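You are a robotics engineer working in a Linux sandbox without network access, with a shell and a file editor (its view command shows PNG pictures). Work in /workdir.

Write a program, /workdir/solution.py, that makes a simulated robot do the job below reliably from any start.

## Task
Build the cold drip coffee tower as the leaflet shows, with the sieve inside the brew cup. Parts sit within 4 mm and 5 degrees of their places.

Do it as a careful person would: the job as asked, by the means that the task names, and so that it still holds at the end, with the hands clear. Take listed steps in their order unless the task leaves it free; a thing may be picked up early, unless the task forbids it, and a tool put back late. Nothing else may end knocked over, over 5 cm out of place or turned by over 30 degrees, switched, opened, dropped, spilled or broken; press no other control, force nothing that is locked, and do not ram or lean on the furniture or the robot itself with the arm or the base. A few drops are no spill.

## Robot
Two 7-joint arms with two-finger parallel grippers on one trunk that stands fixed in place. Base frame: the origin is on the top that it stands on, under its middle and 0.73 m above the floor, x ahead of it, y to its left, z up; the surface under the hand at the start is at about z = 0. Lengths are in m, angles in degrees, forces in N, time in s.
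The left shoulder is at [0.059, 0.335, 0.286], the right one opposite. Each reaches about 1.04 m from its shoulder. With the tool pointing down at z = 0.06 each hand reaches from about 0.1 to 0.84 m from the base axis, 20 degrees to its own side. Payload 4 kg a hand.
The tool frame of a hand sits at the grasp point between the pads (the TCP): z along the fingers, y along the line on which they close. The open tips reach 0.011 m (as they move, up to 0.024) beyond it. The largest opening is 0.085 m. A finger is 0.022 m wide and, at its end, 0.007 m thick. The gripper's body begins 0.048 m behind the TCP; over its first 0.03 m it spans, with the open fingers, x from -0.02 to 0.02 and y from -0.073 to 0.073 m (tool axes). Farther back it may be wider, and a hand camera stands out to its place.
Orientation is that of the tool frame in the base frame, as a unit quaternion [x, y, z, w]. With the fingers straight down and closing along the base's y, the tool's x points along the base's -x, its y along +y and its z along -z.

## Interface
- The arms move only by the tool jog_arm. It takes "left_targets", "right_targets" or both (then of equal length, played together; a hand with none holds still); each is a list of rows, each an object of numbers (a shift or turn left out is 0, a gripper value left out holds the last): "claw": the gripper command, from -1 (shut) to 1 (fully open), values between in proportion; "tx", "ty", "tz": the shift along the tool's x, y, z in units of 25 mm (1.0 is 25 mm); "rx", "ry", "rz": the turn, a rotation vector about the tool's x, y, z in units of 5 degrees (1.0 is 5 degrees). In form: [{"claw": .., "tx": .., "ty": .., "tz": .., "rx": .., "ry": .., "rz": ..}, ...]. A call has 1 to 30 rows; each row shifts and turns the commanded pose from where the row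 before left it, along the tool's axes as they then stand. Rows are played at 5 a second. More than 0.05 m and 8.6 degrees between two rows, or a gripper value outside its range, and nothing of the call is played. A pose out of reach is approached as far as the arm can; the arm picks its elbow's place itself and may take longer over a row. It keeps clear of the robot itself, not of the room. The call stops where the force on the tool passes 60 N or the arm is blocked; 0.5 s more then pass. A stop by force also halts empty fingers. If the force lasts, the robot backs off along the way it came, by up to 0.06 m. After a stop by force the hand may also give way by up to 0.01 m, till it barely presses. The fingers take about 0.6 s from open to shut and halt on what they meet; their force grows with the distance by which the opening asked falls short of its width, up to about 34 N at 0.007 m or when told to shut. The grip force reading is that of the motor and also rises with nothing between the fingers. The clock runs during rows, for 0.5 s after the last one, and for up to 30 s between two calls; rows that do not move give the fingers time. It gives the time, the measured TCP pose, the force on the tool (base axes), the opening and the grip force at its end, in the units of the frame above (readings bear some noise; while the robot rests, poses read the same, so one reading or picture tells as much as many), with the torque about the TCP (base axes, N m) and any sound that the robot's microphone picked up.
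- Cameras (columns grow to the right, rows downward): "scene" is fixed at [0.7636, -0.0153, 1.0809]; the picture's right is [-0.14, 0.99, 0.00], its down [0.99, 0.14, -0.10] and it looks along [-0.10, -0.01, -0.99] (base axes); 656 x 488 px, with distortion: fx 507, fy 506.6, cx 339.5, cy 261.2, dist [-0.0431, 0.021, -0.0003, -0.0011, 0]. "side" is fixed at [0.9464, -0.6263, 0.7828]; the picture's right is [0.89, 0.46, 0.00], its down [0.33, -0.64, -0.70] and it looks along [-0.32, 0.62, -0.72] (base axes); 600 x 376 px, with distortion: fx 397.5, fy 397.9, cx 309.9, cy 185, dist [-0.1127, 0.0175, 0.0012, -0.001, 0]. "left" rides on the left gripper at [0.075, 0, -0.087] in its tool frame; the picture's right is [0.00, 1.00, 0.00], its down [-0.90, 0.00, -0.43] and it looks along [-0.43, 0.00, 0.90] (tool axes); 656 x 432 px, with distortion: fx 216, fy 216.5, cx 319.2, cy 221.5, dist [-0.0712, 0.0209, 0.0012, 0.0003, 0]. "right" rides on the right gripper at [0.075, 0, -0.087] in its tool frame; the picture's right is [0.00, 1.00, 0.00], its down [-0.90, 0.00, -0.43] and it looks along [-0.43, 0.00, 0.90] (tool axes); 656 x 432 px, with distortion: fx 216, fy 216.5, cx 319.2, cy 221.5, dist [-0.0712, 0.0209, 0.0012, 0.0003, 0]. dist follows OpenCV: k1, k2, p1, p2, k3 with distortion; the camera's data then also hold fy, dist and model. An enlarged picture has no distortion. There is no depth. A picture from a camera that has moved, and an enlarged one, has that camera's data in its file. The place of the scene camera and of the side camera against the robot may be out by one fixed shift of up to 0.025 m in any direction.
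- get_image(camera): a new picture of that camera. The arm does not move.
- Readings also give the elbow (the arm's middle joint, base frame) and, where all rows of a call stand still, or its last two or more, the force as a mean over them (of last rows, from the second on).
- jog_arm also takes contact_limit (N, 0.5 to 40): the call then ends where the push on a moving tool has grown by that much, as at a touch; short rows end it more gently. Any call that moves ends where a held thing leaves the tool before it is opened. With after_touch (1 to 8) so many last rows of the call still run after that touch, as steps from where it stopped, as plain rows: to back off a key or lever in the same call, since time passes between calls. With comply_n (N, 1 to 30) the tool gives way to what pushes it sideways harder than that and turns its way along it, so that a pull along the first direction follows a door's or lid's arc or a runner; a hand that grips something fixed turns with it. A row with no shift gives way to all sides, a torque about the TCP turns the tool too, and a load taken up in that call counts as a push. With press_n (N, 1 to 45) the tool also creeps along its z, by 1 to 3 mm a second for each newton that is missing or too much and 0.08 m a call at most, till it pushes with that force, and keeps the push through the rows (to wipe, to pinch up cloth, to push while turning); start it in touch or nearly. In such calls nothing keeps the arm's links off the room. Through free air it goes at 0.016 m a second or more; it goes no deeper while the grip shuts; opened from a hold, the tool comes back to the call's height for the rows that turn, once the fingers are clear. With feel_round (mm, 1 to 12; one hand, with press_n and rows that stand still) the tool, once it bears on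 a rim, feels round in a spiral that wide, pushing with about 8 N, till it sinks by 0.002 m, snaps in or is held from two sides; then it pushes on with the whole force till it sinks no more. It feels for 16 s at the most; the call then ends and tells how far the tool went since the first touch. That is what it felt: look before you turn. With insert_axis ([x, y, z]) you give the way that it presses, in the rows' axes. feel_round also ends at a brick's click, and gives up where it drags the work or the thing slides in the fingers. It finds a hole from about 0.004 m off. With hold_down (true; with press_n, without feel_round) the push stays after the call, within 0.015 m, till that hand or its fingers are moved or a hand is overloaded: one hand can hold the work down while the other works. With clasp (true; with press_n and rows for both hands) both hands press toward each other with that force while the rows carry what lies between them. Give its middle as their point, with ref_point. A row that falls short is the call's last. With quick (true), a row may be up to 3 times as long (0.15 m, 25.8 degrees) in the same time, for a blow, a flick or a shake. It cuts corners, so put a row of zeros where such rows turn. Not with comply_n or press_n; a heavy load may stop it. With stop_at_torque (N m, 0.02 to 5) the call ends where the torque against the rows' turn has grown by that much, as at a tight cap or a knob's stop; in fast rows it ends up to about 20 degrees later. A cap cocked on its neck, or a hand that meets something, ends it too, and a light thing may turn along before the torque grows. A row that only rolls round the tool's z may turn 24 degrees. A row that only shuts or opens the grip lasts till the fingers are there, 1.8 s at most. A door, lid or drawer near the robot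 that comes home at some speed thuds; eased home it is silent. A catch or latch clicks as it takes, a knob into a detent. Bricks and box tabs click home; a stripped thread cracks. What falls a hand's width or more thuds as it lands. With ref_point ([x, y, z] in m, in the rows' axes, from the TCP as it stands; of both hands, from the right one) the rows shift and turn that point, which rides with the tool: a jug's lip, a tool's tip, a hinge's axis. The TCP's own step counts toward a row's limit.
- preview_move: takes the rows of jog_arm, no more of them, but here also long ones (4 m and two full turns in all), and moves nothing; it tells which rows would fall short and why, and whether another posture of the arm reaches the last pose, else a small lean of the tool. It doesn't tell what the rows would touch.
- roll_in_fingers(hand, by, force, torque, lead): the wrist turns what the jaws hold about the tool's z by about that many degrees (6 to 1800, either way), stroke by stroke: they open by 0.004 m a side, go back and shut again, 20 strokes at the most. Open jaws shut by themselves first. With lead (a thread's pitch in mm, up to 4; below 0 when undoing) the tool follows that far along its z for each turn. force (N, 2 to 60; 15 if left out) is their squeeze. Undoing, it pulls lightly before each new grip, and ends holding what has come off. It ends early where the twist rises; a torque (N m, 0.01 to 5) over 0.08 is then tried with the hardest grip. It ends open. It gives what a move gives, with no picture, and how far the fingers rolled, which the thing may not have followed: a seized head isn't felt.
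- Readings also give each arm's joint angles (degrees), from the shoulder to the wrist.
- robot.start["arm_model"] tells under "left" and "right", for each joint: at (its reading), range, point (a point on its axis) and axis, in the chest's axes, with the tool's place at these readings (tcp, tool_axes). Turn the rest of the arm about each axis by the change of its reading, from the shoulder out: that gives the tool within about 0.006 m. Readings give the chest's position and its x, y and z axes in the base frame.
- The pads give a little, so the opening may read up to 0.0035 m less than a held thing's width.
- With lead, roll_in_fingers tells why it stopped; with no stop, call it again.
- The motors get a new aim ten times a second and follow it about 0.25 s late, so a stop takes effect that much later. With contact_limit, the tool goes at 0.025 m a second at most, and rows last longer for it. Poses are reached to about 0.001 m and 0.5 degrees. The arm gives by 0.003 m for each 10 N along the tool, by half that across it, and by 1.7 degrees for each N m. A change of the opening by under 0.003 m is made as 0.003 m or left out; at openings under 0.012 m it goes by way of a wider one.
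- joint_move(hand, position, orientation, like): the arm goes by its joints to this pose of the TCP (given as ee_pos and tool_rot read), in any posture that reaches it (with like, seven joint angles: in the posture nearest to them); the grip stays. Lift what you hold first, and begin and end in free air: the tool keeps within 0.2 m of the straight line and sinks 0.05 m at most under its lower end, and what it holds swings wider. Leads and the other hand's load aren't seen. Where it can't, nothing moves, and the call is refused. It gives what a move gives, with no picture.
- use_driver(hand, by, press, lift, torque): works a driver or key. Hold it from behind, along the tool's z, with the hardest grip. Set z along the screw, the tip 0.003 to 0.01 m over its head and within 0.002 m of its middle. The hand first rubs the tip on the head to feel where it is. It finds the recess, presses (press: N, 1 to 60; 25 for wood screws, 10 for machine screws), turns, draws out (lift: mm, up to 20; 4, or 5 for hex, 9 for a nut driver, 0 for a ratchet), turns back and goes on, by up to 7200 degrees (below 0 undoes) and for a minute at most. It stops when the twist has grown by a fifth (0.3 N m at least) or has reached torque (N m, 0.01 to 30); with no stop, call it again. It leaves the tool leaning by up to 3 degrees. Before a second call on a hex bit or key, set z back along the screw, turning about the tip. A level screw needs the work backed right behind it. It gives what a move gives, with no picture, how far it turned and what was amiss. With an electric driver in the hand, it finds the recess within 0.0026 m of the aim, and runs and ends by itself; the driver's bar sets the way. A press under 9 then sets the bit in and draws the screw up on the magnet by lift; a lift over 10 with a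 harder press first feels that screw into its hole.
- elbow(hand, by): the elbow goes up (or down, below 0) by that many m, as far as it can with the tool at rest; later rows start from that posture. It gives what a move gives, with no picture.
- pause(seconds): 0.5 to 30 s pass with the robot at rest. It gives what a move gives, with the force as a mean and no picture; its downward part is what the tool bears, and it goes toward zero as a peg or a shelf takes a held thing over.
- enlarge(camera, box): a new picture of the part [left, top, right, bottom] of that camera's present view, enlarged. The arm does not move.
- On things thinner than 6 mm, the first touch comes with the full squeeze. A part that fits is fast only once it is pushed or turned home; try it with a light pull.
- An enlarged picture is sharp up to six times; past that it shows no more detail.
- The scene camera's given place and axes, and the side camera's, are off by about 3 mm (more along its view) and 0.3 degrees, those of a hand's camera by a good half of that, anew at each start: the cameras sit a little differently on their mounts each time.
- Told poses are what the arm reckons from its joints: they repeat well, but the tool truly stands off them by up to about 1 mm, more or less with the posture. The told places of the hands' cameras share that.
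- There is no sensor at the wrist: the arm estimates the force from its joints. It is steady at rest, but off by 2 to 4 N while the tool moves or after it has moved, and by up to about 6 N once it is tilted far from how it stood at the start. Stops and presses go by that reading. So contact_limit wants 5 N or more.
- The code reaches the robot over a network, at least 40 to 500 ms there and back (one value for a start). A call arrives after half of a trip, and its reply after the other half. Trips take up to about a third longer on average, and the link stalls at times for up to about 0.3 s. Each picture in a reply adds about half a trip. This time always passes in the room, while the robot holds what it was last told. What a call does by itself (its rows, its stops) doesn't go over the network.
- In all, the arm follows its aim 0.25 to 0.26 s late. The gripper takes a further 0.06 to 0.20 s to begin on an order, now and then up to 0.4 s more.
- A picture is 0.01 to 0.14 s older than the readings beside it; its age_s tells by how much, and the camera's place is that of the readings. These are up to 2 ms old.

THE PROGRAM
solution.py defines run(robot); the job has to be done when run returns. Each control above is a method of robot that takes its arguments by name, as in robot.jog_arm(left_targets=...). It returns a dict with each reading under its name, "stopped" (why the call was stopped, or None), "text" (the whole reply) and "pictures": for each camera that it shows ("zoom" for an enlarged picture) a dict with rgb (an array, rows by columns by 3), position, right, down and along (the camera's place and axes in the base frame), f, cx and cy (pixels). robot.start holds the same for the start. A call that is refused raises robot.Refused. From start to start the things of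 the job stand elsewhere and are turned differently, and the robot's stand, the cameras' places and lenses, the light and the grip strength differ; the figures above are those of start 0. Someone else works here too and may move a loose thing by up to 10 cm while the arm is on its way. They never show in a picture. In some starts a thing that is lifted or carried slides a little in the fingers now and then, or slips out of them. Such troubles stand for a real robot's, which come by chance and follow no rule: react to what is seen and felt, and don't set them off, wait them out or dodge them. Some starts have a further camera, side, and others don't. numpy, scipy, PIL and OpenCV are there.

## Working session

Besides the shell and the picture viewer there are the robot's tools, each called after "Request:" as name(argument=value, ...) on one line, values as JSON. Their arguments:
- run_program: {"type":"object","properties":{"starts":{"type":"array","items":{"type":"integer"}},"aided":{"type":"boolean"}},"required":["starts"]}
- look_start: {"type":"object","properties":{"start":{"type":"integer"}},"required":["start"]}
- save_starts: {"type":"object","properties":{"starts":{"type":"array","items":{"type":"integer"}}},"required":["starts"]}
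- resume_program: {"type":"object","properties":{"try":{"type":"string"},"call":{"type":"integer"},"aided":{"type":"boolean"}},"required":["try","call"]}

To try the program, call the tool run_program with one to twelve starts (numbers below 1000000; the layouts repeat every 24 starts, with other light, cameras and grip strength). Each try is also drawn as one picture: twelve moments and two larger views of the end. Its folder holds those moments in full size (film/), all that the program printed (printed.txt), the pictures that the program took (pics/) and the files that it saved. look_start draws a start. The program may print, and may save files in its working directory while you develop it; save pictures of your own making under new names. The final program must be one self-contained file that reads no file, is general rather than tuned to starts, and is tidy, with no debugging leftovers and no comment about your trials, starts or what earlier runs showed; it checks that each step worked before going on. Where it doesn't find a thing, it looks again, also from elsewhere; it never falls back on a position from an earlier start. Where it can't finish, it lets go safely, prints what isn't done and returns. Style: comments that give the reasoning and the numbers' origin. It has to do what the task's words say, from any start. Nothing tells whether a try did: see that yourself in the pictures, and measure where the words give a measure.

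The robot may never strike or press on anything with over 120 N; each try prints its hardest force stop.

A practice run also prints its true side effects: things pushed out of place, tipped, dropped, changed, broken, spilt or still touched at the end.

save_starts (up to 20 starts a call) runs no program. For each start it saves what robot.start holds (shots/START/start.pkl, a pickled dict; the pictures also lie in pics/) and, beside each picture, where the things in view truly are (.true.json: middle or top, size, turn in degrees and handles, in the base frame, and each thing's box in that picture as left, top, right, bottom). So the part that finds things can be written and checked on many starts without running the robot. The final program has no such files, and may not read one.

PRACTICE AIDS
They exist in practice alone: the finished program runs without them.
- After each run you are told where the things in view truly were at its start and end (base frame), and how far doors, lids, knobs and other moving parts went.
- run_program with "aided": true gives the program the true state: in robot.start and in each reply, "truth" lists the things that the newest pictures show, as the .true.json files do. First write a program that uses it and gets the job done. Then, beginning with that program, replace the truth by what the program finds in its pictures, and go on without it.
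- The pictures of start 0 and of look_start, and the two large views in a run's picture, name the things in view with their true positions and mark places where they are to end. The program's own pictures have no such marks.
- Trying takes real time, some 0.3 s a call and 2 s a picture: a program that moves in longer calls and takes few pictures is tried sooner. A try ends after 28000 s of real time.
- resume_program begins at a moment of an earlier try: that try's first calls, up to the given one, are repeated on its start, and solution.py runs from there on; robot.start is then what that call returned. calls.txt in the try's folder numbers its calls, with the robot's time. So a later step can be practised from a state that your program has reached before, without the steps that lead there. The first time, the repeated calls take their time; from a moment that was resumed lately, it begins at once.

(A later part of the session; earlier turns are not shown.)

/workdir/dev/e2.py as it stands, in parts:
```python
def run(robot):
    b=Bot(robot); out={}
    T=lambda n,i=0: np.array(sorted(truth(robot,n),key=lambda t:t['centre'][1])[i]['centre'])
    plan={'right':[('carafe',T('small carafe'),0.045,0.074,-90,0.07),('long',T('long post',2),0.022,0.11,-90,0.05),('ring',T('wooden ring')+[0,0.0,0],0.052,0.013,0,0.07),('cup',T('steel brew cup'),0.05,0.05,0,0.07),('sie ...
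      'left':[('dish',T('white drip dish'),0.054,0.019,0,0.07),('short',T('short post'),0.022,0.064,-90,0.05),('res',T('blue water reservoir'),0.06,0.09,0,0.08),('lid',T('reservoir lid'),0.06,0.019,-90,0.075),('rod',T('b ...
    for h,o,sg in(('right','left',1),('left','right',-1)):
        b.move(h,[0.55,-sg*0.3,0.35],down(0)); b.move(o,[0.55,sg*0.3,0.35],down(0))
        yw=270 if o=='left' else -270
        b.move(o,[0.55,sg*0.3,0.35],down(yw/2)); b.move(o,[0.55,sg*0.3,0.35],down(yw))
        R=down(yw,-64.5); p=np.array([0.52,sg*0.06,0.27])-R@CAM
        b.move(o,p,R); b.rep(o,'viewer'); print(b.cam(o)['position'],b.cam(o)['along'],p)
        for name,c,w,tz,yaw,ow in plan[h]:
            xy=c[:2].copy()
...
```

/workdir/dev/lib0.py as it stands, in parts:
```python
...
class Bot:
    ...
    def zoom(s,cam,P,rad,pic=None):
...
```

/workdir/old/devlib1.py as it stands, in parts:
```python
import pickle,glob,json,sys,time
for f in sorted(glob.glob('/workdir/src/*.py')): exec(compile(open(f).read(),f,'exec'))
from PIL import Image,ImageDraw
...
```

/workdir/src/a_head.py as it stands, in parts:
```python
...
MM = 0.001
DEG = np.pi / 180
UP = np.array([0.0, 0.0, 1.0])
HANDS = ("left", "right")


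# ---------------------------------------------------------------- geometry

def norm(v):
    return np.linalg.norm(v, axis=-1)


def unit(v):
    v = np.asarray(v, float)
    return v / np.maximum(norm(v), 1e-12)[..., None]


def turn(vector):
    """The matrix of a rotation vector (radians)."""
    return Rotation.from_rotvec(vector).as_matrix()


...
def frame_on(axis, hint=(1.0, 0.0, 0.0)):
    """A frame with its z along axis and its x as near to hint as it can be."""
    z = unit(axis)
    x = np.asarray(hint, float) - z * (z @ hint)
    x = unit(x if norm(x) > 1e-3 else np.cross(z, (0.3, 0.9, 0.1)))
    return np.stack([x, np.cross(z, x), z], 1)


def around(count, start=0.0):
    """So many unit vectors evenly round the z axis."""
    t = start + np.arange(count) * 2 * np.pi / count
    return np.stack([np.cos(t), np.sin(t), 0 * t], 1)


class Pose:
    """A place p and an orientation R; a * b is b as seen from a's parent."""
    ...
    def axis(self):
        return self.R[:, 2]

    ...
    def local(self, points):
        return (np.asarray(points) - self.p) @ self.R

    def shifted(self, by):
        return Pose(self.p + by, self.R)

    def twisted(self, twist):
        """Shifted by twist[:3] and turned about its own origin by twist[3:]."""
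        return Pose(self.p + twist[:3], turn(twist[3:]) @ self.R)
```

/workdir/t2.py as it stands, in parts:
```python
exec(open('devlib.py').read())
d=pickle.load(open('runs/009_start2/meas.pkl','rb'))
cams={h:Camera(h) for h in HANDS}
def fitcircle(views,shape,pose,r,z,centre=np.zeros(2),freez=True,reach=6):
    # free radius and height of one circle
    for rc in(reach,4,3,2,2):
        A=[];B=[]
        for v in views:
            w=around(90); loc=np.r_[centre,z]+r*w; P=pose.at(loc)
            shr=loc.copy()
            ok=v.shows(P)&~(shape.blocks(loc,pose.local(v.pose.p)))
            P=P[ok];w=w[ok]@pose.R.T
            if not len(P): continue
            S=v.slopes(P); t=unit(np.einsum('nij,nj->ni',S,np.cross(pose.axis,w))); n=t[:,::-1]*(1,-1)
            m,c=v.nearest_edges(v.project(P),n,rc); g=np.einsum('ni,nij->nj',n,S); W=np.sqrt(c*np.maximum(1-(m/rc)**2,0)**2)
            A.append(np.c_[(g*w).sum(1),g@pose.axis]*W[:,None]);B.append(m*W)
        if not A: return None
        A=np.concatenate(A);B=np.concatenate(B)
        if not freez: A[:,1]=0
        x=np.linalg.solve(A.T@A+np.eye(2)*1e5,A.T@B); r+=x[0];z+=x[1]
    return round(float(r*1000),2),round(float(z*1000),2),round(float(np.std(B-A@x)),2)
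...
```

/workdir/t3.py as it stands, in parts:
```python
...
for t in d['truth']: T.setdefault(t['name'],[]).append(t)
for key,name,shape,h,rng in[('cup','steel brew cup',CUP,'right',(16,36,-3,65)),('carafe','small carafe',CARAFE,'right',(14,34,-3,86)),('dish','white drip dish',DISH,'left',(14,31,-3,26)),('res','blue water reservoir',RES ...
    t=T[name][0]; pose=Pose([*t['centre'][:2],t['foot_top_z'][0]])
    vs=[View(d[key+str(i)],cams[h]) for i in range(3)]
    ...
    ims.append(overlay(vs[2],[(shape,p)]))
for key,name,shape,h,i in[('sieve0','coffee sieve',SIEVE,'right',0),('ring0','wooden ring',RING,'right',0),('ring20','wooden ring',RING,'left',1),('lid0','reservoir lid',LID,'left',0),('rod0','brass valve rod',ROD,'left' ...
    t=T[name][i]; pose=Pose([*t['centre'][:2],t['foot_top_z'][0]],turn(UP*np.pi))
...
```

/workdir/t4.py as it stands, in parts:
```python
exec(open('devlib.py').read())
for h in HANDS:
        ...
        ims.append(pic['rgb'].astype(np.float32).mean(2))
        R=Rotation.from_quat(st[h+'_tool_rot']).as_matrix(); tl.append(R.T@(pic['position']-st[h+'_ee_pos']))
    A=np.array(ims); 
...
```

View /workdir/pics/m.png

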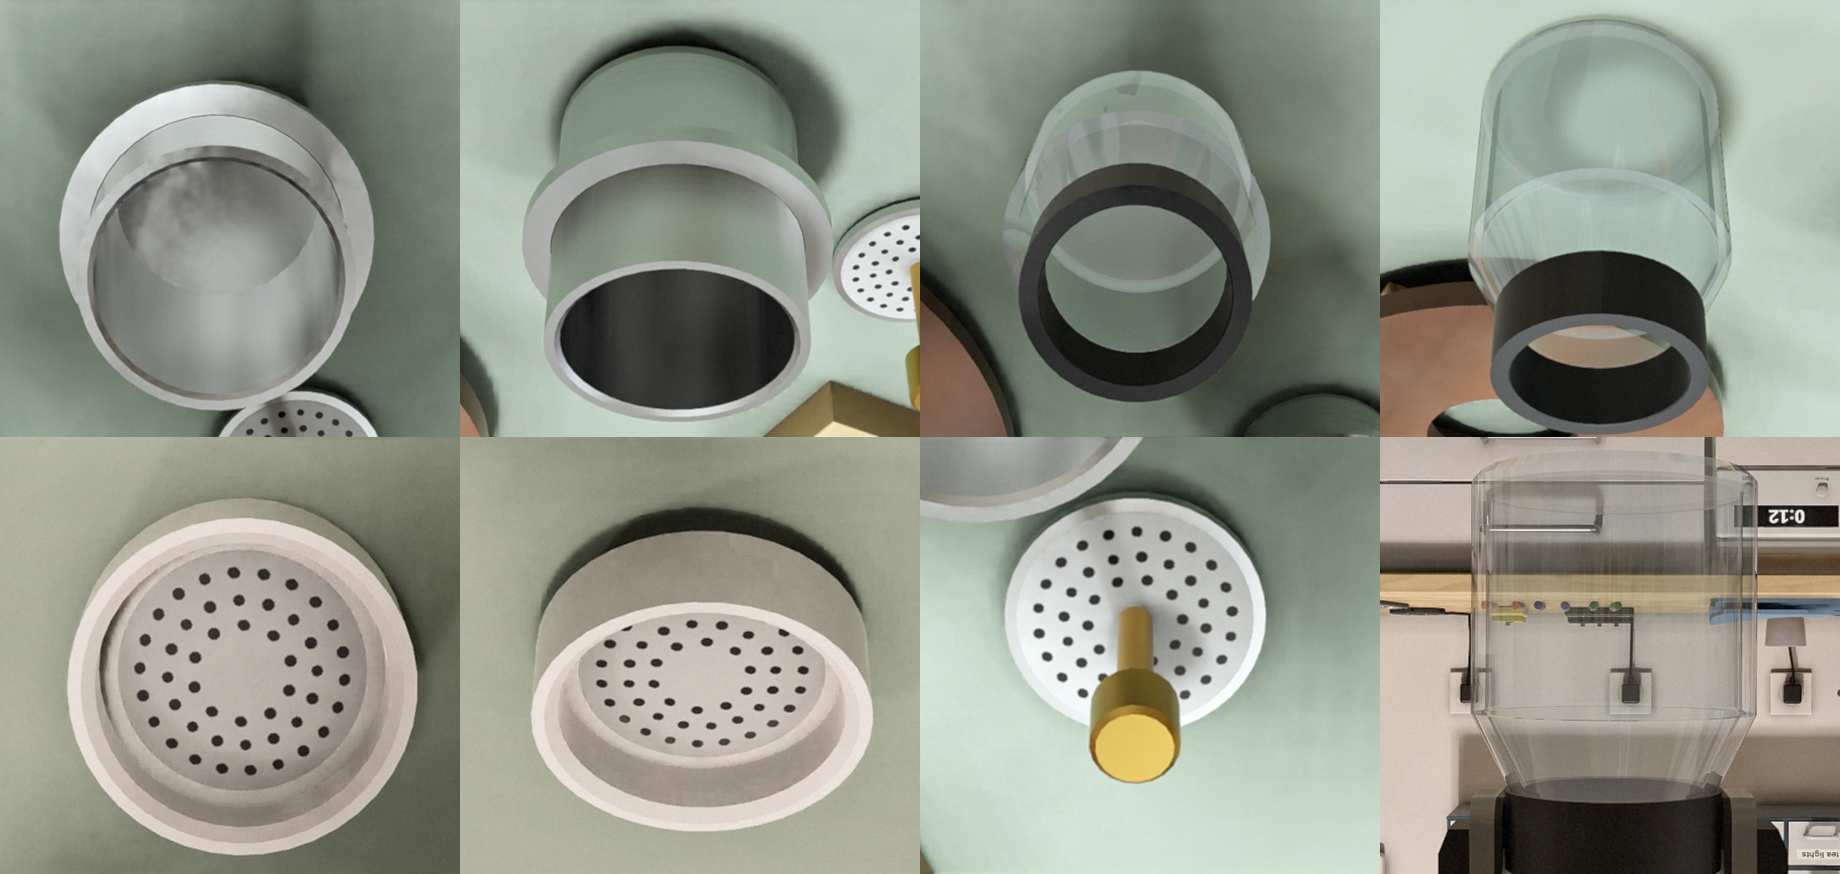

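```bash
cd /workdir; cat > src/b_shapes.py <<'E'
# ---------------------------------------------------------------- the parts

class Shape:
    """A turned part. All figures are given in mm, with z = 0 at the part's lower end.

    outline: its (r, z) section, counter-clockwise.
    paint:   (colour, r, z) of spots on the outline that tell it from other round things.
    grips:   (width, z0, z1) of the stretches that the pads may hold.
    faint:   corners of the outline that show no edge to be trusted.
    opaque:  the sections that block the view, where part of it is glass.
    holes:   radius of the three post holes on the pitch circle.
    """
    CELL, BORDER = 0.5 * MM, 50 * MM

    def __init__(self, name, outline, paint=(), grips=(), faint=(), opaque=None, holes=None):
        self.name = name
        self.outline = np.array(outline, float) * MM
        self.paint = [(colour, r * MM, z * MM) for colour, r, z in paint]
        self.grips = np.array(grips, float).reshape(-1, 3) * MM
        self.corners = [corner for corner, raw in zip(self.outline, outline) if raw[0] > 0 and raw not in faint]
        self.holes = holes and holes * MM
        self.radius, self.height = self.outline.max(0)
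        self.bound = np.hypot(self.radius, self.height / 2)
        self.sides = list(zip(self.outline, np.roll(self.outline, -1, 0)))
        self.walls = MM * np.array([(a, b) for section in opaque or [outline]
                                    for a, b in zip(section, section[1:] + section[:1]) if a[0] or b[0]], float)
        section = np.zeros((int((self.height + 2 * self.BORDER) / self.CELL),
                            int((self.radius + self.BORDER) / self.CELL)), np.uint8)
        cv2.fillPoly(section, [np.round((self.outline + (0, self.BORDER)) / self.CELL).astype(np.int32)], 1)
        self.gaps = self.CELL * (cv2.distanceTransform(1 - section, cv2.DIST_L2, 5)
                                 - cv2.distanceTransform(section, cv2.DIST_L2, 5))
        self.skin = np.concatenate([r * around(max(6, int(2 * np.pi * r / (8 * MM)))) + UP * z for a, b in self.sides
                                    for r, z in np.linspace(a, b, 1 + int(norm(b - a) / (8 * MM)), endpoint=False)])

    def gap(self, points):
        """The distance of points (part frame) from the part: below 0 inside, and not told beyond BORDER."""
        rows = np.clip((points[..., 2] + self.BORDER) / self.CELL + 0.5, 0, self.gaps.shape[0] - 1)
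        columns = np.minimum(np.hypot(points[..., 0], points[..., 1]) / self.CELL + 0.5, self.gaps.shape[1] - 1)
        return self.gaps[rows.astype(int), columns.astype(int)]

    def blocks(self, points, eye):
        """Which points (part frame) the part hides from the eye."""
        hidden = np.zeros(len(points), bool)
        way = unit(eye - points)
        near = norm(np.cross(UP * self.height / 2 - points, way)) < self.bound
        p, d = points[near].T[..., None], way[near].T[..., None]
        # Each wall lies on the cone dz * r = level + dr * z, which a ray meets at the roots of a quadratic.
        (r0, z0), (dr, dz) = self.walls[:, 0].T, (self.walls[:, 1] - self.walls[:, 0]).T
        level = dz * r0 + dr * (p[2] - z0)
        a = dz ** 2 * (d[0] ** 2 + d[1] ** 2) - (dr * d[2]) ** 2 + 1e-30
        b = dz ** 2 * (p[0] * d[0] + p[1] * d[1]) - dr * d[2] * level
        c = dz ** 2 * (p[0] ** 2 + p[1] ** 2) - level ** 2
        for sign in (-1, 1):
            t = (sign * np.sqrt(np.maximum(b * b - a * c, 0)) - b) / a
            q = p + t * d
            r, z = np.hypot(q[0], q[1]) - r0, q[2] - z0
            along, across = (r * dr + z * dz) / (dr ** 2 + dz ** 2), (r * dz - z * dr) / np.hypot(dr, dz)
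            hidden[near] |= ((t > 0.3 * MM) & (along > 0) & (along < 1) & (np.abs(across) < 0.005 * MM)).any(1)
        return hidden

    def edges(self, eye, spacing):
        """Points and tangents (part frame) along the creases and side outlines, as they lie for that eye."""
        points, tangents = [], []
        circles = [(r, UP * z) for r, z in self.corners]
        if self.holes:
            faces = [z for r, z in self.outline if r == self.radius]
            face = max(faces) if eye[2] > 0 else min(faces)
            circles += [(self.holes, PITCH * way + UP * face) for way in around(3)]
        for r, centre in circles:
            ways = around(int(np.clip(2 * np.pi * r / spacing, 8, 100)))
            points.append(centre + r * ways)
            tangents.append(np.cross(UP, ways))
        distance, bearing = np.hypot(eye[0], eye[1]), np.arctan2(eye[1], eye[0])
        for (r0, z0), (r1, z1) in self.sides:
            if z1 - z0 < 2 * MM:
                continue
            # The outline lies where the wall's normal is square to the line of sight.
            cosine = (r0 + (r1 - r0) / (z1 - z0) * (eye[2] - z0)) / max(distance, 1e-6)
            if abs(cosine) >= 1:
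                continue
            for side in (-1, 1):
                way = around(1, bearing + side * np.arccos(cosine))[0]
                a, b = r0 * way + UP * z0, r1 * way + UP * z1
                count = int(np.clip(norm(np.cross(b - a, unit(eye - a))) / spacing, 1, 40))
                points.append(a + (b - a) * ((np.arange(count) + 0.5) / count)[:, None])
                tangents.append(np.tile(unit(b - a), (count, 1)))
        return np.concatenate(points), np.concatenate(tangents)

    def resting(self, middle, axis, level):
        """The pose with the middle over that point and the lowest corner on that level."""
        pose = Pose(np.asarray(middle) - unit(axis) * self.height / 2, frame_on(axis))
        lowest = np.min(self.outline[:, 1] * pose.axis[2] - self.outline[:, 0] * np.hypot(*pose.axis[:2]))
        return pose.shifted(UP * (level - lowest - pose.p[2]))


# The sizes were measured on enlarged pictures of the parts.
PITCH = 60 * MM  # radius of the circle on which the three posts stand
BASE = Shape("base", [(0, 0), (80, 0), (80, 20), (37.2, 20), (37.2, 25), (34.4, 25), (31.4, 22), (31.4, 20), (0, 20)],
             [("dark", 50, 20), ("dark", 72, 20), ("dark", 15, 20)], faint=[(80, 0), (31.4, 22)], holes=6.4)
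CARAFE = Shape("carafe", [(0, 0), (27.5, 0), (30, 3), (30, 52), (22.7, 67), (22.7, 82), (19, 82), (19, 67), (0, 67)],
               [("black", 21, 82)], [(45.4, 67, 82), (60, 3, 52)], faint=[(27.5, 0), (30, 3)],
               opaque=[[(19, 67), (22.7, 67), (22.7, 82), (19, 82)]])
LONG_POST = Shape("long post", [(0, 0), (4, 0), (6, 3), (6, 14), (11, 14), (11, 130), (4.5, 130), (4.5, 147),
                                (2.5, 152), (0, 152)],
                  [("light", 11, 40), ("light", 11, 75), ("light", 11, 110), ("light", 9, 130)], [(22, 14, 130)],
                  faint=[(6, 3), (4.5, 147)])
RING = Shape("ring", [(26.8, 0), (78, 0), (78, 9), (26.8, 9)], [("dark", 36, 9), ("dark", 72, 9)], [(51.2, 0, 9)],
             holes=5.6)
CUP = Shape("cup", [(0, 0), (24, 0), (26, 3), (26, 33), (32, 33), (32, 37), (26, 37), (26, 60), (24, 60), (23, 58),
                    (23, 3), (0, 3)],
            [("grey", 29, 37), ("grey", 25, 60), ("grey", 12, 3)], [(52, 37, 60)], faint=[(24, 0), (23, 58)])
SIEVE = Shape("sieve", [(0, 0), (22, 0), (22, 3), (2.7, 3), (2.7, 30), (6.5, 30), (6.5, 43), (5.5, 44), (0, 44)],
              [("grey", 20, 3), ("grey", 12, 3), ("light", 3, 44)], [(13, 30, 44)], faint=[(6.5, 43)])
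DISH = Shape("dish", [(0, 0), (22.5, 0), (22.5, 7), (27, 7), (27, 22), (25, 22), (23, 20), (23, 11.6), (0, 11.6)],
             [("grey", 26, 22), ("grey", 4, 11.6), ("grey", 21, 11.6)], [(54, 7, 22)], faint=[(23, 20)])
SHORT_POST = Shape("short post", [(0, 15), (5.2, 15), (5.2, 2), (6.7, 0), (11, 0), (11, 85), (4.5, 85), (4.5, 94),
                                  (2.5, 99), (0, 99)],
                   [("dark", 11, 20), ("dark", 11, 45), ("dark", 11, 70), ("dark", 9, 85)], [(22, 0, 85)],
                   faint=[(5.2, 15), (5.2, 2), (4.5, 94)])
RESERVOIR = Shape("reservoir", [(0, 0), (3, 0), (5, 5), (5, 16), (24, 16), (26, 20), (26, 29), (30, 29), (30, 104),
                                (27, 104), (27, 33), (0, 33)],
                  [("blue", 30, 40), ("blue", 30, 60), ("blue", 30, 80), ("blue", 14, 33)], [(60, 33, 104)],
                  faint=[(5, 5), (26, 20), (27, 33)],
                  opaque=[[(0, 0), (3, 0), (5, 5), (5, 16), (24, 16), (26, 20), (26, 29), (30, 29), (30, 33), (0, 33)]])
LID = Shape("lid", [(3.5, 0), (24.7, 0), (26.5, 2.5), (26.5, 7), (30, 7), (30, 19), (5.6, 19), (3.5, 16.5)],
            [("light", 11, 19), ("light", 24, 19), ("light", 11, 0), ("light", 21, 0)], [(60, 7, 19)], faint=[(26.5, 2.5)])
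ROD = Shape("rod", [(0, 0), (1, 0), (3, 6), (3, 81), (8, 81), (8, 97), (0, 97)],
            [("light", 4, 97), ("light", 8, 89)], [(16, 81, 97)], faint=[(1, 0), (3, 6)])
STAND = Shape("stand", [(17, 0), (30, 0), (30, 17), (17, 17)], [("light", 24, 17)])


class Thing:
    """A shape at a pose."""

    def __init__(self, shape, pose):
        self.shape, self.pose = shape, pose

    @property
    def middle(self):
        return self.pose.at(UP * self.shape.height / 2)

    def gap(self, points):
        return self.shape.gap(self.pose.local(points))

    def blocks(self, points, eye):
        return self.shape.blocks(self.pose.local(points), self.pose.local(eye))

    def twisted(self, twist, about):
        return Thing(self.shape, self.pose.twisted(twist, about))


E
python - <<'E'
s=open('/workdir/src/a_head.py').read()
s=s.replace('''    def twisted(self, twist):
        """Shifted by twist[:3] and turned about its own origin by twist[3:]."""
        return Pose(self.p + twist[:3], turn(twist[3:]) @ self.R)
''','''    def twisted(self, twist, about):
        """Turned about that point by the rotation vector twist[3:], then shifted by twist[:3]."""
        R = turn(twist[3:])
        return Pose(about + R @ (self.p - about) + twist[:3], R @ self.R)
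''')
open('/workdir/src/a_head.py','w').write(s)
E
cat > src/c_vision.py <<'E'
# ---------------------------------------------------------------- seeing

DIRECTIONS = 8  # an edge's direction is told in steps of 22.5 degrees
COLOURS = ("dark", "light", "grey", "blue", "black")


class Camera:
    """What is learnt about one camera: how it sits off its told place, and the mat's colour in it."""

    def __init__(self, name):
        self.name = name
        self.error = np.zeros(6)  # shift and turn in the camera's own axes
        self.offset = np.zeros(3)  # shift in the base axes
        self.mat = None


class View:
    """An enlarged picture, which has no distortion, with the hands that may stand in front of things in it."""

    def __init__(self, picture, camera, hands=()):
        self.camera, self.hands = camera, list(hands)
        self.told = camera_pose(picture)
        self.shift = np.zeros(3)  # what this one picture is off by
        self.f, self.centre = picture["f"], np.array([picture["cx"], picture["cy"]])
        self.rgb = np.asarray(picture["rgb"], np.float32) / 255
        self.size = np.array(self.rgb.shape[1::-1])
        # The root evens out the contrast between the dark and the bright parts.
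        self.tone = cv2.GaussianBlur(np.sqrt(self.rgb + 0.01), (0, 0), 0.8)
        self.layers_at = {}

    @property
    def pose(self):
        error = self.camera.error
        return (self.told * Pose(error[:3], turn(error[3:]))).shifted(self.camera.offset + self.shift)

    def project(self, points):
        q = self.pose.local(points)
        return q[..., :2] / np.maximum(q[..., 2:], 1e-3) * self.f + self.centre

    def slopes(self, points, about):
        """Pixels that each point moves for a shift along each base axis and a turn about that point: N x 2 x 6."""
        pose = self.pose
        q = pose.local(points)
        depth = np.maximum(q[:, 2], 1e-3)[:, None, None]
        shifts = self.f / depth * (pose.R.T[None, :2] - q[:, :2, None] / depth * pose.R[:, 2])
        return np.concatenate([shifts, np.cross((points - about)[:, None], shifts)], 2)

    def scale(self, point):
        """Pixels per metre at that point."""
        return self.f / max(self.pose.local(point)[2], 0.03)

    def on_level(self, pixels, z):
        """Where the rays through these pixels meet the level z."""
        pose = self.pose
        rays = np.c_[(pixels - self.centre) / self.f, np.ones(len(pixels))] @ pose.R.T
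        return pose.p + rays * ((z - pose.p[2]) / np.minimum(rays[:, 2], -1e-3))[:, None]

    def frames(self, points):
        pixels = self.project(points)
        return np.all((pixels > 3) & (pixels < self.size - 4), -1)

    def shows(self, points, blockers=()):
        return self.frames(points) & in_sight(points, self.pose.p, list(blockers) + self.hands)

    def marks(self, things, others, spacing):
        """Points and tangents along the visible edges of the things, so many pixels apart."""
        points, tangents = [], []
        for thing in things:
            own = thing.shape.edges(thing.pose.local(self.pose.p), spacing / self.scale(thing.middle))
            points.append(thing.pose.at(own[0]))
            tangents.append(own[1] @ thing.pose.R.T)
        points, tangents = np.concatenate(points), np.concatenate(tangents)
        seen = self.shows(points, list(things) + list(others))
        return points[seen], tangents[seen]

    def normals(self, points, tangents):
        along = unit(np.einsum("nij,nj->ni", self.slopes(points, points)[..., :3], tangents))
        return along[:, ::-1] * (1, -1)

    def layers(self, shrink):
        """Maps from 0 to 1, made so many times smaller: one for each edge direction, then one for each colour."""
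        if shrink not in self.layers_at:
            tone, rgb = (cv2.resize(image, None, fx=1 / shrink, fy=1 / shrink, interpolation=cv2.INTER_AREA)
                         for image in (self.tone, self.rgb))
            gx, gy = (cv2.Sobel(tone, cv2.CV_32F, *order) / 8 for order in ((1, 0), (0, 1)))
            c, s = (gx * gx - gy * gy).mean(2), 2 * (gx * gy).mean(2)
            power = np.hypot(c, s) + 1e-12
            strength = power / (power + (0.006 + 3 * np.median(power) ** 0.5) ** 2)
            maps = []
            for twice in np.arange(DIRECTIONS) * 2 * np.pi / DIRECTIONS:
                facing = np.maximum((c * np.cos(twice) + s * np.sin(twice)) / power, 0)
                maps.append(cv2.GaussianBlur((strength * facing ** 2).astype(np.float32), (0, 0), 0.7))
            # A blank border takes the points that a shift moves out of the picture.
            maps = np.stack(maps + colour_maps(rgb, self.camera.mat))
            self.layers_at[shrink] = np.pad(maps, ((0, 0), (1, 1), (1, 1)))
        return self.layers_at[shrink]

    def nearest_edges(self, pixels, normals, reach):
        """How far along each normal the best edge within reach (pixels) lies, and how clear it is, from 0 to 1."""
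        if len(pixels) == 0:
            return np.zeros(0), np.zeros(0)
        offsets = np.arange(-reach - 1, reach + 1.01, 0.5)
        line = pixels[:, None] + offsets[None, :, None] * normals[:, None]
        across = 0
        for side in (-1.2, 0, 1.2):
            at = (line + side * normals[:, None, ::-1] * (1, -1)).astype(np.float32)
            across = across + cv2.remap(self.tone, at[..., 0], at[..., 1], cv2.INTER_LINEAR,
                                        borderMode=cv2.BORDER_REPLICATE) / 3
        slope = np.sqrt(((across[:, 2:] - across[:, :-2]) ** 2).mean(2))
        before, here, after = slope[:, :-2], slope[:, 1:-1], slope[:, 2:]
        grain = 0.004 + 2 * np.percentile(slope, 10)
        clear = here ** 2 / (here ** 2 + grain ** 2) * ((here > before) & (here >= after))
        best = np.argmax(clear * np.sqrt(here) * np.exp(-(offsets[2:-2] / reach) ** 2 * 1.5), 1)
        pick = np.arange(len(pixels)), best
        bend = np.minimum(before[pick] - 2 * here[pick] + after[pick], -1e-9)
        return offsets[2:-2][best] + np.clip(0.25 * (before[pick] - after[pick]) / bend, -0.25, 0.25), clear[pick]

    def misses(self, points, tangents, about, reach):
        """For edge points: the pixels to the real edge, their slopes for a twist, and a weight that spares outliers."""
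        normals = self.normals(points, tangents)
        miss, clear = self.nearest_edges(self.project(points), normals, reach)
        slopes = np.einsum("ni,nij->nj", normals, self.slopes(points, about))
        return miss, slopes, clear * np.maximum(1 - (miss / reach) ** 2, 0) ** 2


def in_sight(points, eye, blockers):
    seen = np.ones(len(points), bool)
    for blocker in blockers:
        seen[seen] = ~blocker.blocks(points[seen], eye)
    return seen


def camera_pose(picture):
    axes = np.stack([picture[key] for key in ("right", "down", "along")], 1)
    return Pose(picture["position"], Rotation.from_matrix(axes).as_matrix())


def tints(rgb):
    """Log ratios of red and of blue to green, and log brightness: the first two hardly change with the light's strength."""
    logs = np.log(rgb + 0.03)
    return logs[..., 0] - logs[..., 1], logs[..., 2] - logs[..., 1], logs.max(-1)


def find_mat(rgb):
    """The mat's colour and pixels. It is by far the largest green thing in a picture of the table."""
    rgb = cv2.GaussianBlur(rgb, (0, 0), 1.5)
    red, blue, bright = tints(rgb)
    green = (-red - 0.6 * blue > 0.14) & (red < 0) & (bright > np.log(0.3))
    count, labels, stats, _ = cv2.connectedComponentsWithStats(green.astype(np.uint8))
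    if count < 2:
        raise Trouble("the mat is not in sight")
    mat = labels == 1 + np.argmax(stats[1:, cv2.CC_STAT_AREA])
    return np.median(rgb[mat], 0), np.argwhere(mat)[:, ::-1]


def colour_maps(rgb, mat):
    """How much each pixel looks like each of COLOURS, taken against the mat so that cast and exposure drop out."""
    def above(value, limit, width):
        return np.clip((value - limit) / width + 0.5, 0, 1)

    red, blue, bright = (here - there for here, there in zip(tints(cv2.GaussianBlur(rgb, (0, 0), 0.8)), tints(mat)))
    wood = above(red - blue, 0.22, 0.1) * above(red, 0.2, 0.1)
    maps = dict(dark=above(red, 0.2, 0.1) * above(blue + 0.6 * red, 0.08, 0.12),
                light=wood * (1 - above(blue + 0.6 * red, 0.14, 0.12)),
                grey=above(red + blue, 0.12, 0.08) * (1 - above(np.abs(red - blue), 0.2, 0.1)) * above(bright, -0.9, 0.3),
                blue=above(blue - red, 0.25, 0.15),
                black=1 - above(bright, -0.8, 0.3))
    return [maps[name].astype(np.float32) for name in COLOURS]


class Template:
    """What things at about these poses look like in one view, to be scored at many twists."""

    def __init__(self, view, things, others, about, blur, coloured):
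        shrink = max(1.0, round(2 * blur * view.scale(about)) / 2)
        self.layers = view.layers(shrink)
        points, tangents = view.marks(things, others, 3 * shrink)
        normals = view.normals(points, tangents)
        layer = np.round(np.arctan2(normals[:, 1], normals[:, 0]) / np.pi * DIRECTIONS).astype(int) % DIRECTIONS
        self.count = len(points)
        for thing in things if coloured else ():
            spots = thing.pose.at(np.concatenate([r * around(10) + UP * z for _, r, z in thing.shape.paint]))
            colours = np.repeat([DIRECTIONS + COLOURS.index(colour) for colour, _, _ in thing.shape.paint], 10)
            seen = view.shows(spots, list(things) + list(others))
            points, layer = np.r_[points, spots[seen]], np.r_[layer, colours[seen]]
        self.layer = layer
        self.pixels = ((view.project(points) + 0.5) / shrink + 1).astype(np.float32)
        self.slopes = (view.slopes(points, about) / shrink).astype(np.float32)

    def scores(self, twists):
        """From 0 to 1: the share of the edges that are there, lessened where the colours are wrong."""
        moves = twists.astype(np.float32) @ self.slopes.reshape(-1, 6).T
        at = (self.pixels + moves.reshape(len(twists), -1, 2)).astype(np.int32)
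        height, width = self.layers.shape[1:]
        values = self.layers[self.layer, np.clip(at[..., 1], 0, height - 1), np.clip(at[..., 0], 0, width - 1)]
        scores = values[:, :self.count].sum(1) / max(self.count, 12)
        if values.shape[1] > self.count:
            scores *= 0.3 + 0.7 * values[:, self.count:].mean(1)
        return scores


def spans(shift, lean=(0, 0, 0), R=np.eye(3)):
    """Twists as columns: three shifts along the axes of R and three turns about them, less those that are 0."""
    sizes = np.r_[shift, lean]
    return (np.kron(np.eye(2), R) * sizes)[:, sizes > 0]


def lattice(free, step, size, most=np.inf):
    """Twists up to each column of free, spaced so that a thing of that size moves by step from one to the next."""
    lengths = norm(free[:3].T) + size * norm(free[3:].T)
    counts = np.minimum(np.round(lengths / step), most).astype(int)
    lines = [np.arange(-count, count + 1) * step / length for count, length in zip(counts, lengths)]
    return np.stack(np.meshgrid(*lines), -1).reshape(-1, len(lines)) @ free.T


def search(views, things, others, free, coloured=False, blurs=(2.4 * MM, 1.2 * MM, 0.6 * MM)):
    """The twist about the first thing's middle that matches best, sought from coarse to fine within free."""
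    about, size = things[0].middle, things[0].shape.bound
    best = np.zeros((1, 6))
    for level, blur in enumerate(blurs):
        templates = [Template(view, things, others, about, blur, coloured) for view in views]
        steps = lattice(free, blur, size, (np.inf if level == 0 else 2 if free.shape[1] < 4 else 1))
        twists = (best[:, None] + steps).reshape(-1, 6)
        scores = sum(template.scores(twists) * template.count ** 0.5 for template in templates)
        best = twists[np.argsort(-scores)[:8]]
    return best[0]


def refine(views, things, others, free, reaches=(4, 3, 2, 2)):
    """The twist about the first thing's middle that lays the edges on those seen. free's columns are likely twists."""
    about = things[0].middle
    marks = [view.marks(things, others, 5) for view in views]
    amounts = np.zeros(free.shape[1])
    for reach in reaches:
        move = Pose(np.zeros(3)).twisted(free @ amounts, about)
        normal, right = np.eye(len(amounts)), -amounts
        for view, (points, tangents) in zip(views, marks):
            miss, slopes, weights = view.misses(move.at(points), tangents @ move.R.T, about, reach)
            weighted = (slopes @ free).T * discounted(weights)
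            normal, right = normal + weighted @ slopes @ free, right + weighted @ miss
        amounts = amounts + np.linalg.solve(normal, right)
    return free @ amounts


def discounted(weights):
    """Points along one outline err together, so a view counts as 30 independent points of 0.5 px at the most."""
    return weights * min(1, 30 / max(weights.sum(), 1)) / 0.5 ** 2


def agreement(views, things, others):
    """The share of the visible edges that are found where they should be."""
    found = np.concatenate([view.misses(*view.marks(things, others, 5), things[0].middle, 2.5)[2] for view in views])
    return found.sum() / max(len(found), 25)


def locate(views, thing, others, coarse, fine, coloured=False):
    """The thing as it fits the views best, sought within coarse and then fitted within fine, and its agreement."""
    thing = thing.twisted(search(views, [thing], others, coarse, coloured), thing.middle)
    thing = thing.twisted(refine(views, [thing], others, fine), thing.middle)
    return thing, agreement(views, [thing], others)


def calibrate(views, thing, free):
    """Fits a hand camera's error, and the thing's pose, to views of it from several sides.

    The camera is told to within about 2 mm and 0.2 degrees, and the arm adds some tenths of a mm at each posture.
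    """
    camera, about = views[0].camera, thing.middle
    mount, wobble = np.diag([2 * MM] * 3 + [0.2 * DEG] * 3), 0.3 * MM
    count = free.shape[1]
    amounts = np.zeros(count + 6 + 3 * len(views))
    for reach in (14, 10, 7, 5, 3, 2, 2, 2):
        now = thing.twisted(free @ amounts[:count], about)
        normal, right = np.eye(len(amounts)), -amounts
        for index, view in enumerate(views):
            own = slice(count + 6 + 3 * index, count + 9 + 3 * index)
            view.shift = wobble * amounts[own]
            points, tangents = view.marks([now], (), 5)
            miss, slopes, weights = view.misses(points, tangents, about, reach)
            eye, shift = view.pose, slopes[:, :3]
            rows = np.zeros((len(miss), len(amounts)))
            rows[:, :count] = slopes @ free
            rows[:, count:count + 6] = -np.c_[shift @ eye.R, np.cross(points - eye.p, shift) @ eye.R] @ mount
            rows[:, own] = -shift * wobble
            weighted = rows.T * discounted(weights)
            normal, right = normal + weighted @ rows, right + weighted @ miss
        amounts = amounts + np.linalg.solve(normal, right)
        camera.error = mount @ amounts[count:count + 6]
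    return thing.twisted(free @ amounts[:count], about)


E
python - <<'E'
s=open('/workdir/src/a_head.py').read()
s=s.replace('''HANDS = ("left", "right")

''','''HANDS = ("left", "right")


class Trouble(Exception):
    """A step did not work."""

''',1)
open('/workdir/src/a_head.py','w').write(s)
E
cat > devlib.py <<'E'
import pickle,glob,json,sys,time,os
for f in sorted(glob.glob('/workdir/src/*.py')): exec(compile(open(f).read(),f,'exec'))
from PIL import Image,ImageDraw
np.set_printoptions(precision=4,suppress=True,linewidth=200)
def overlay(view,things,others=(),up=1,gamma=0.7,label='',sp=5):
    im=cv2.resize((view.rgb**gamma*255).astype(np.uint8),None,fx=up,fy=up,interpolation=cv2.INTER_CUBIC)
    if things:
        pts,tg=view.marks(things,others,sp); px=view.project(pts)
        m,_,w=view.misses(pts,tg,things[0].middle,2.5)
        for p,cc in zip(px,w):
            cv2.circle(im,tuple(np.round(((p+0.5)*up-0.5)*16).astype(int)),int(12*up**0.5),(0,0,255) if cc>0.4 else (255,0,0),-1,cv2.LINE_AA,4)
    cv2.putText(im,label,(3,14),0,0.5,(255,255,0),1)
    return im
def sheet(ims,cols,out='pics/m.png',maxw=2000):
    w=max(i.shape[1] for i in ims);h=max(i.shape[0] for i in ims)
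    W=np.zeros((h*((len(ims)+cols-1)//cols),w*cols,3),np.uint8)
    for k,i in enumerate(ims): W[h*(k//cols):h*(k//cols)+i.shape[0],w*(k%cols):w*(k%cols)+i.shape[1]]=i
    W=Image.fromarray(W)
    if W.width>maxw: W=W.resize((maxw,int(W.height*maxw/W.width)),Image.LANCZOS)
    W.save(out)
def fitcircle(views,thing,r,z,freez=True,reach=6,others=()):
    pose=thing.pose
    for rc in(reach,4,3,2,2):
        A=[];B=[]
        for v in views:
            w=around(90); P=pose.at(UP*z+r*w)
            # visibility is judged at the model's nearest corner
            c=thing.shape.outline[np.argmin(norm(thing.shape.outline-(r,z)))]
            ok=v.shows(pose.at(UP*c[1]+c[0]*w),[thing,*others])&v.frames(P)
            P=P[ok];w=w[ok]@pose.R.T
            if not len(P): continue
            m,S,W=v.misses(P,np.cross(pose.axis,w),pose.p,rc); g=S[:,:3]; W=np.sqrt(W)
            A.append(np.c_[(g*w).sum(1),g@pose.axis]*W[:,None]);B.append(m*W)
        if not A: return None
        A=np.concatenate(A);B=np.concatenate(B)
        if not freez: A[:,1]=0
        x=np.linalg.solve(A.T@A+np.eye(2)*1e5,A.T@B); r+=x[0];z+=x[1]
    return round(float(r*1000),2),round(float(z*1000),2),round(float(np.std(B-A@x)),2),len(B)
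E
cat > t5.py <<'E'
exec(open('devlib.py').read())
d=pickle.load(open('runs/009_start2/meas.pkl','rb'))
cams={h:Camera(h) for h in HANDS}
for h in HANDS:
    vs=[View(d[k],cams[h]) for k in d if k.startswith(h+'_base') and not k.endswith('pose')]
    cams[h].mat=find_mat(vs[0].rgb)[0]
    t=time.time()
    b=calibrate(vs,Thing(BASE,Pose([0.55,-0.025,0.008],turn(UP*np.pi))),spans([5*MM,5*MM,1.5*MM],[0.1*DEG,0.1*DEG,3*DEG]))
    cams[h].offset=np.array([0.55,-0.025,0.008])-b.pose.p
    print(h,time.time()-t,cams[h].error[:3]*1000,cams[h].error[3:]/DEG,b.pose.p,b.pose.axis,agreement(vs,[b.twisted(np.r_[cams[h].offset,0,0,0],b.middle)],()))
T={}
for t in d['truth']: T.setdefault(t['name'],[]).append(t)
ims=[]
for key,name,shape,h,n in[('cup','steel brew cup',CUP,'right',3),('carafe','small carafe',CARAFE,'right',3),('dish','white drip dish',DISH,'left',3),('res','blue water reservoir',RESERVOIR,'left',3),('sieve','coffee sieve',SIEVE,'right',1)]:
    t=T[name][0]; th=Thing(shape,Pose([*t['centre'][:2],t['foot_top_z'][0]]))
    vs=[View(d[key+str(i)],cams[h]) for i in range(n)]
    t0=time.time()
    p,q=locate(vs,th,(),spans([5*MM,5*MM,0]),spans([2*MM,2*MM,0])); print(key,(p.pose.p-th.pose.p)*1000,q,time.time()-t0)
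    for v in vs:
        v.shift=-refine([v],[p],(),spans([1*MM,1*MM,0]))[:3]; print('   shift',v.shift*1000)
    for r,z in shape.corners: print('   ',r*1000,z*1000,fitcircle(vs,p,r,z,n>1))
    ims+=[overlay(v,[p])[:,100:560] for v in vs[::2]]
sheet(ims[:6]+ims[-2:],4)
E
python t5.py
```

```text
left 0.2500295639038086 [-1.2356 -2.9798 -1.1387] [-0.173  -0.0893  0.0208] [ 0.5495 -0.0252  0.0082] [0.0002 0.0011 1.    ] 0.8843347959622617
right 0.2488408088684082 [ 0.9638 -1.3033  0.2174] [-0.1814 -0.0117 -0.0661] [ 0.5516 -0.0275  0.0072] [-0.0002 -0.0006  1.    ] 0.8603289240484289
cup [ 0.0765 -0.0186  0.    ] 0.5170851627375006 0.12254095077514648
   shift [ 0.1523 -0.2794 -0.    ]
   shift [-0.3678  0.1786 -0.    ]
   shift [ 0.1419  0.1657 -0.    ]
    26.000000000000004 3.0 (25.93, 1.61, 0.18, 41)
    26.000000000000004 33.0 None
    32.0 33.0 (31.97, 31.69, 0.3, 93)
    32.0 37.0 (32.12, 35.99, 0.26, 186)
    26.000000000000004 37.0 (26.3, 35.98, 0.34, 102)
    26.000000000000004 60.0 (26.11, 60.01, 0.3, 270)
    24.0 60.0 (23.97, 60.1, 0.22, 270)
    23.0 3.0 (23.01, 4.77, 0.29, 98)
carafe [-0.2338  0.1668  0.    ] 0.5552132624387428 0.11577510833740234
   shift [ 0.1396 -0.1478 -0.    ]
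   shift [-0.0516  0.0087 -0.    ]
   shift [ 0.2178 -0.105  -0.    ]
    30.0 52.00000000000001 (30.02, 50.63, 0.39, 200)
    22.700000000000003 67.0 (22.89, 66.43, 0.28, 107)
    22.700000000000003 82.0 (23.01, 82.4, 0.34, 265)
    19.0 82.0 (19.03, 82.16, 0.49, 270)
    19.0 67.0 (19.12, 66.86, 0.3, 135)
dish [0.1742 0.1916 0.    ] 0.7373254954679082 0.09884524345397949
   shift [ 0.0218 -0.0037 -0.    ]
   shift [ 0.0021  0.0388 -0.    ]
   shift [-0.0788 -0.1212 -0.    ]
    22.5 0.0 (23.86, 2.43, 0.39, 23)
    22.5 7.0 None
    27.0 7.0 (27.04, 6.92, 0.22, 101)
    27.0 22.0 (27.11, 22.14, 0.22, 270)
    25.0 22.0 (25.02, 22.17, 0.21, 270)
    23.0 11.6 (23.0, 11.36, 0.27, 156)
res [-0.1401  0.0026  0.    ] 0.7195282317531332 0.14094853401184082
   shift [-0.0119  0.0302 -0.    ]
   shift [ 0.0415 -0.0006 -0.    ]
   shift [-0.1516 -0.2694 -0.    ]
    3.0 0.0 None
    5.0 16.0 None
    24.0 16.0 (26.3, 20.38, 0.14, 31)
    26.000000000000004 29.0 None
    30.0 29.0 (29.87, 28.77, 0.29, 99)
    30.0 104.00000000000001 (30.08, 104.33, 0.28, 249)
    27.0 104.00000000000001 (27.03, 103.41, 0.29, 253)
sieve [ 0.5203 -0.4713  0.    ] 0.5552894342434407 0.03060317039489746
   shift [-0.0072 -0.0557 -0.    ]
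    22.0 0.0 (21.92, 0.0, 0.4, 41)
    22.0 3.0 (22.18, 3.0, 0.39, 80)
    2.7 3.0 (2.81, 3.0, 0.36, 45)
    2.7 30.0 None
    6.500000000000001 30.0 (6.56, 30.0, 0.51, 44)
    5.5 44.0 (5.91, 44.0, 0.42, 90)
```

View /workdir/pics/m.png

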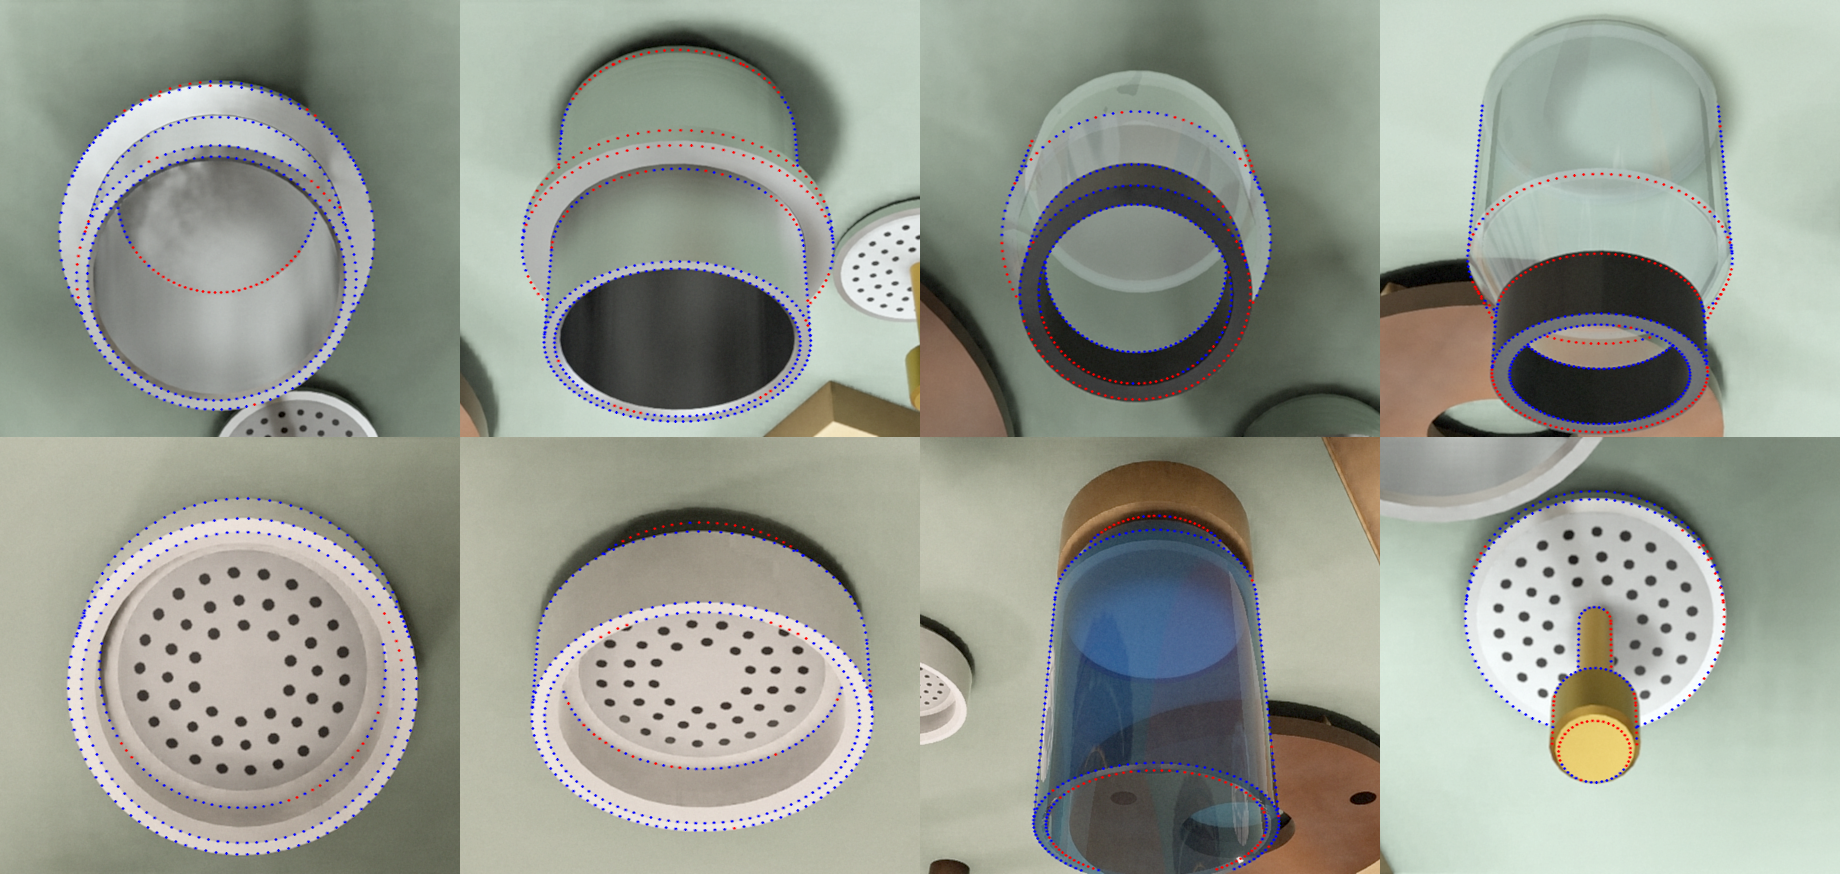

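```bash
cd /workdir; python - <<'E'
s=open('src/b_shapes.py').read()
def rep(a,b):
    global s
    assert a in s,a
    s=s.replace(a,b)
rep('''[(0, 0), (27.5, 0), (30, 3), (30, 52), (22.7, 67), (22.7, 82), (19, 82), (19, 67), (0, 67)],
               [("black", 21, 82)], [(45.4, 67, 82), (60, 3, 52)], faint=[(27.5, 0), (30, 3)],
               opaque=[[(19, 67), (22.7, 67), (22.7, 82), (19, 82)]])''','''[(0, 0), (27.5, 0), (30, 3), (30, 50.5), (23, 66.5), (23, 82), (19, 82), (19, 66.5), (0, 66.5)],
               [("black", 21, 82)], [(46, 66.5, 82), (60, 3, 50.5)], faint=[(27.5, 0), (30, 3)],
               opaque=[[(19, 66.5), (23, 66.5), (23, 82), (19, 82)]])''')
rep('''[(0, 0), (24, 0), (26, 3), (26, 33), (32, 33), (32, 37), (26, 37), (26, 60), (24, 60), (23, 58),
                    (23, 3), (0, 3)],
            [("grey", 29, 37), ("grey", 25, 60), ("grey", 12, 3)], [(52, 37, 60)], faint=[(24, 0), (23, 58)])''','''[(0, 0), (24.3, 0), (26, 2), (26, 32), (32, 32), (32, 36), (26, 36), (26, 60), (24, 60), (23, 58),
                    (23, 5), (0, 5)],
            [("grey", 29, 36), ("grey", 25, 60), ("grey", 12, 5)], [(52, 36, 60)], faint=[(24.3, 0), (23, 58)])''')
rep('''[(0, 0), (22, 0), (22, 3), (2.7, 3), (2.7, 30), (6.5, 30), (6.5, 43), (5.5, 44), (0, 44)],
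              [("grey", 20, 3), ("grey", 12, 3), ("light", 3, 44)], [(13, 30, 44)], faint=[(6.5, 43)])''','''[(0, 0), (22, 0), (22, 3), (3, 3), (3, 30), (7, 30), (7, 43), (6, 44), (0, 44)],
              [("grey", 20, 3), ("grey", 12, 3), ("light", 3, 44)], [(14, 30, 44)], faint=[(7, 43)])''')
rep('[(54, 7, 22)], faint=[(23, 20)])','[(54, 7, 22)], faint=[(22.5, 0), (23, 20)])')
open('src/b_shapes.py','w').write(s)
E
python t5.py | grep -v shift | sed -n '3,100p' | grep -A7 -E "^(sieve|cup)" | cut -c1-90
grep -n enlarge runs/00[789]*/calls.txt | awk 'NR%14==1' | cut -c1-200; python - <<'E'
import json,glob,re
from PIL import Image
for r in ('007_start2','009_start2'):
  L=[l for l in open(f'/workdir/runs/{r}/calls.txt') if 'enlarge' in l]
  F=sorted(glob.glob(f'/workdir/runs/{r}/pics/*zoom.json'))
  for l,f in list(zip(L,F))[:12:2]:
    j=json.load(open(f)); print(l.strip()[-60:],j['f'],j['cx'],j['cy'],Image.open(f[:-4]+'png').size)
E
```

```text
cup [-0.0098  0.0319  0.    ] 0.6041784497421651 0.13525056838989258
    26.000000000000004 2.0 (25.91, 1.76, 0.18, 41)
    26.000000000000004 32.0 None
    32.0 32.0 (31.98, 31.86, 0.3, 93)
    32.0 36.00000000000001 (32.11, 36.1, 0.24, 185)
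    26.000000000000004 36.00000000000001 (26.3, 36.13, 0.38, 102)
    26.000000000000004 60.0 (26.09, 60.1, 0.27, 270)
    24.0 60.0 (23.96, 60.17, 0.23, 270)
--
sieve [ 0.5873 -0.3734  0.    ] 0.6248901374268246 0.032155513763427734
    22.0 0.0 (21.94, 0.0, 0.35, 41)
    22.0 3.0 (22.19, 3.0, 0.13, 79)
    3.0 3.0 (2.85, 3.0, 0.24, 45)
    3.0 30.0 None
    7.0 30.0 (6.57, 30.0, 0.52, 44)
    6.0 44.0 (6.07, 44.0, 0.48, 90)
runs/007_start2/calls.txt:8:8 20.0 s enlarge
runs/007_start2/calls.txt:79:79 122.9 s enlarge
runs/007_start2/calls.txt:161:161 268.4 s enlarge
runs/008_start20/calls.txt:50:50 91.4 s enlarge
runs/008_start20/calls.txt:114:114 212.3 s enlarge
runs/009_start2/calls.txt:22:22 34.9 s enlarge
runs/009_start2/calls.txt:52:52 78.9 s enlarge
8 20.0 s enlarge 1003.1 321.8 353.4 (656, 437)
16 29.9 s enlarge 1092.8 331.7 -112.7 (656, 437)
30 49.4 s enlarge 544.0 328.7 220.4 (656, 437)
33 51.3 s enlarge 579.1 330.2 -198.7 (656, 437)
47 74.3 s enlarge 782.0 328.9 220.7 (656, 437)
57 89.4 s enlarge 948.0 322.2 326.1 (656, 437)
3 5.4 s enlarge 481.6 338.6 261.5 (656, 489)
8 13.7 s enlarge 573.6 326.0 305.1 (656, 437)
12 20.7 s enlarge 570.9 324.4 310.2 (656, 437)
16 27.8 s enlarge 686.2 322.1 356.9 (656, 437)
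20 33.4 s enlarge 1184.3 323.6 399.0 (656, 437)
24 37.5 s enlarge 1184.3 323.6 393.6 (656, 437)
```

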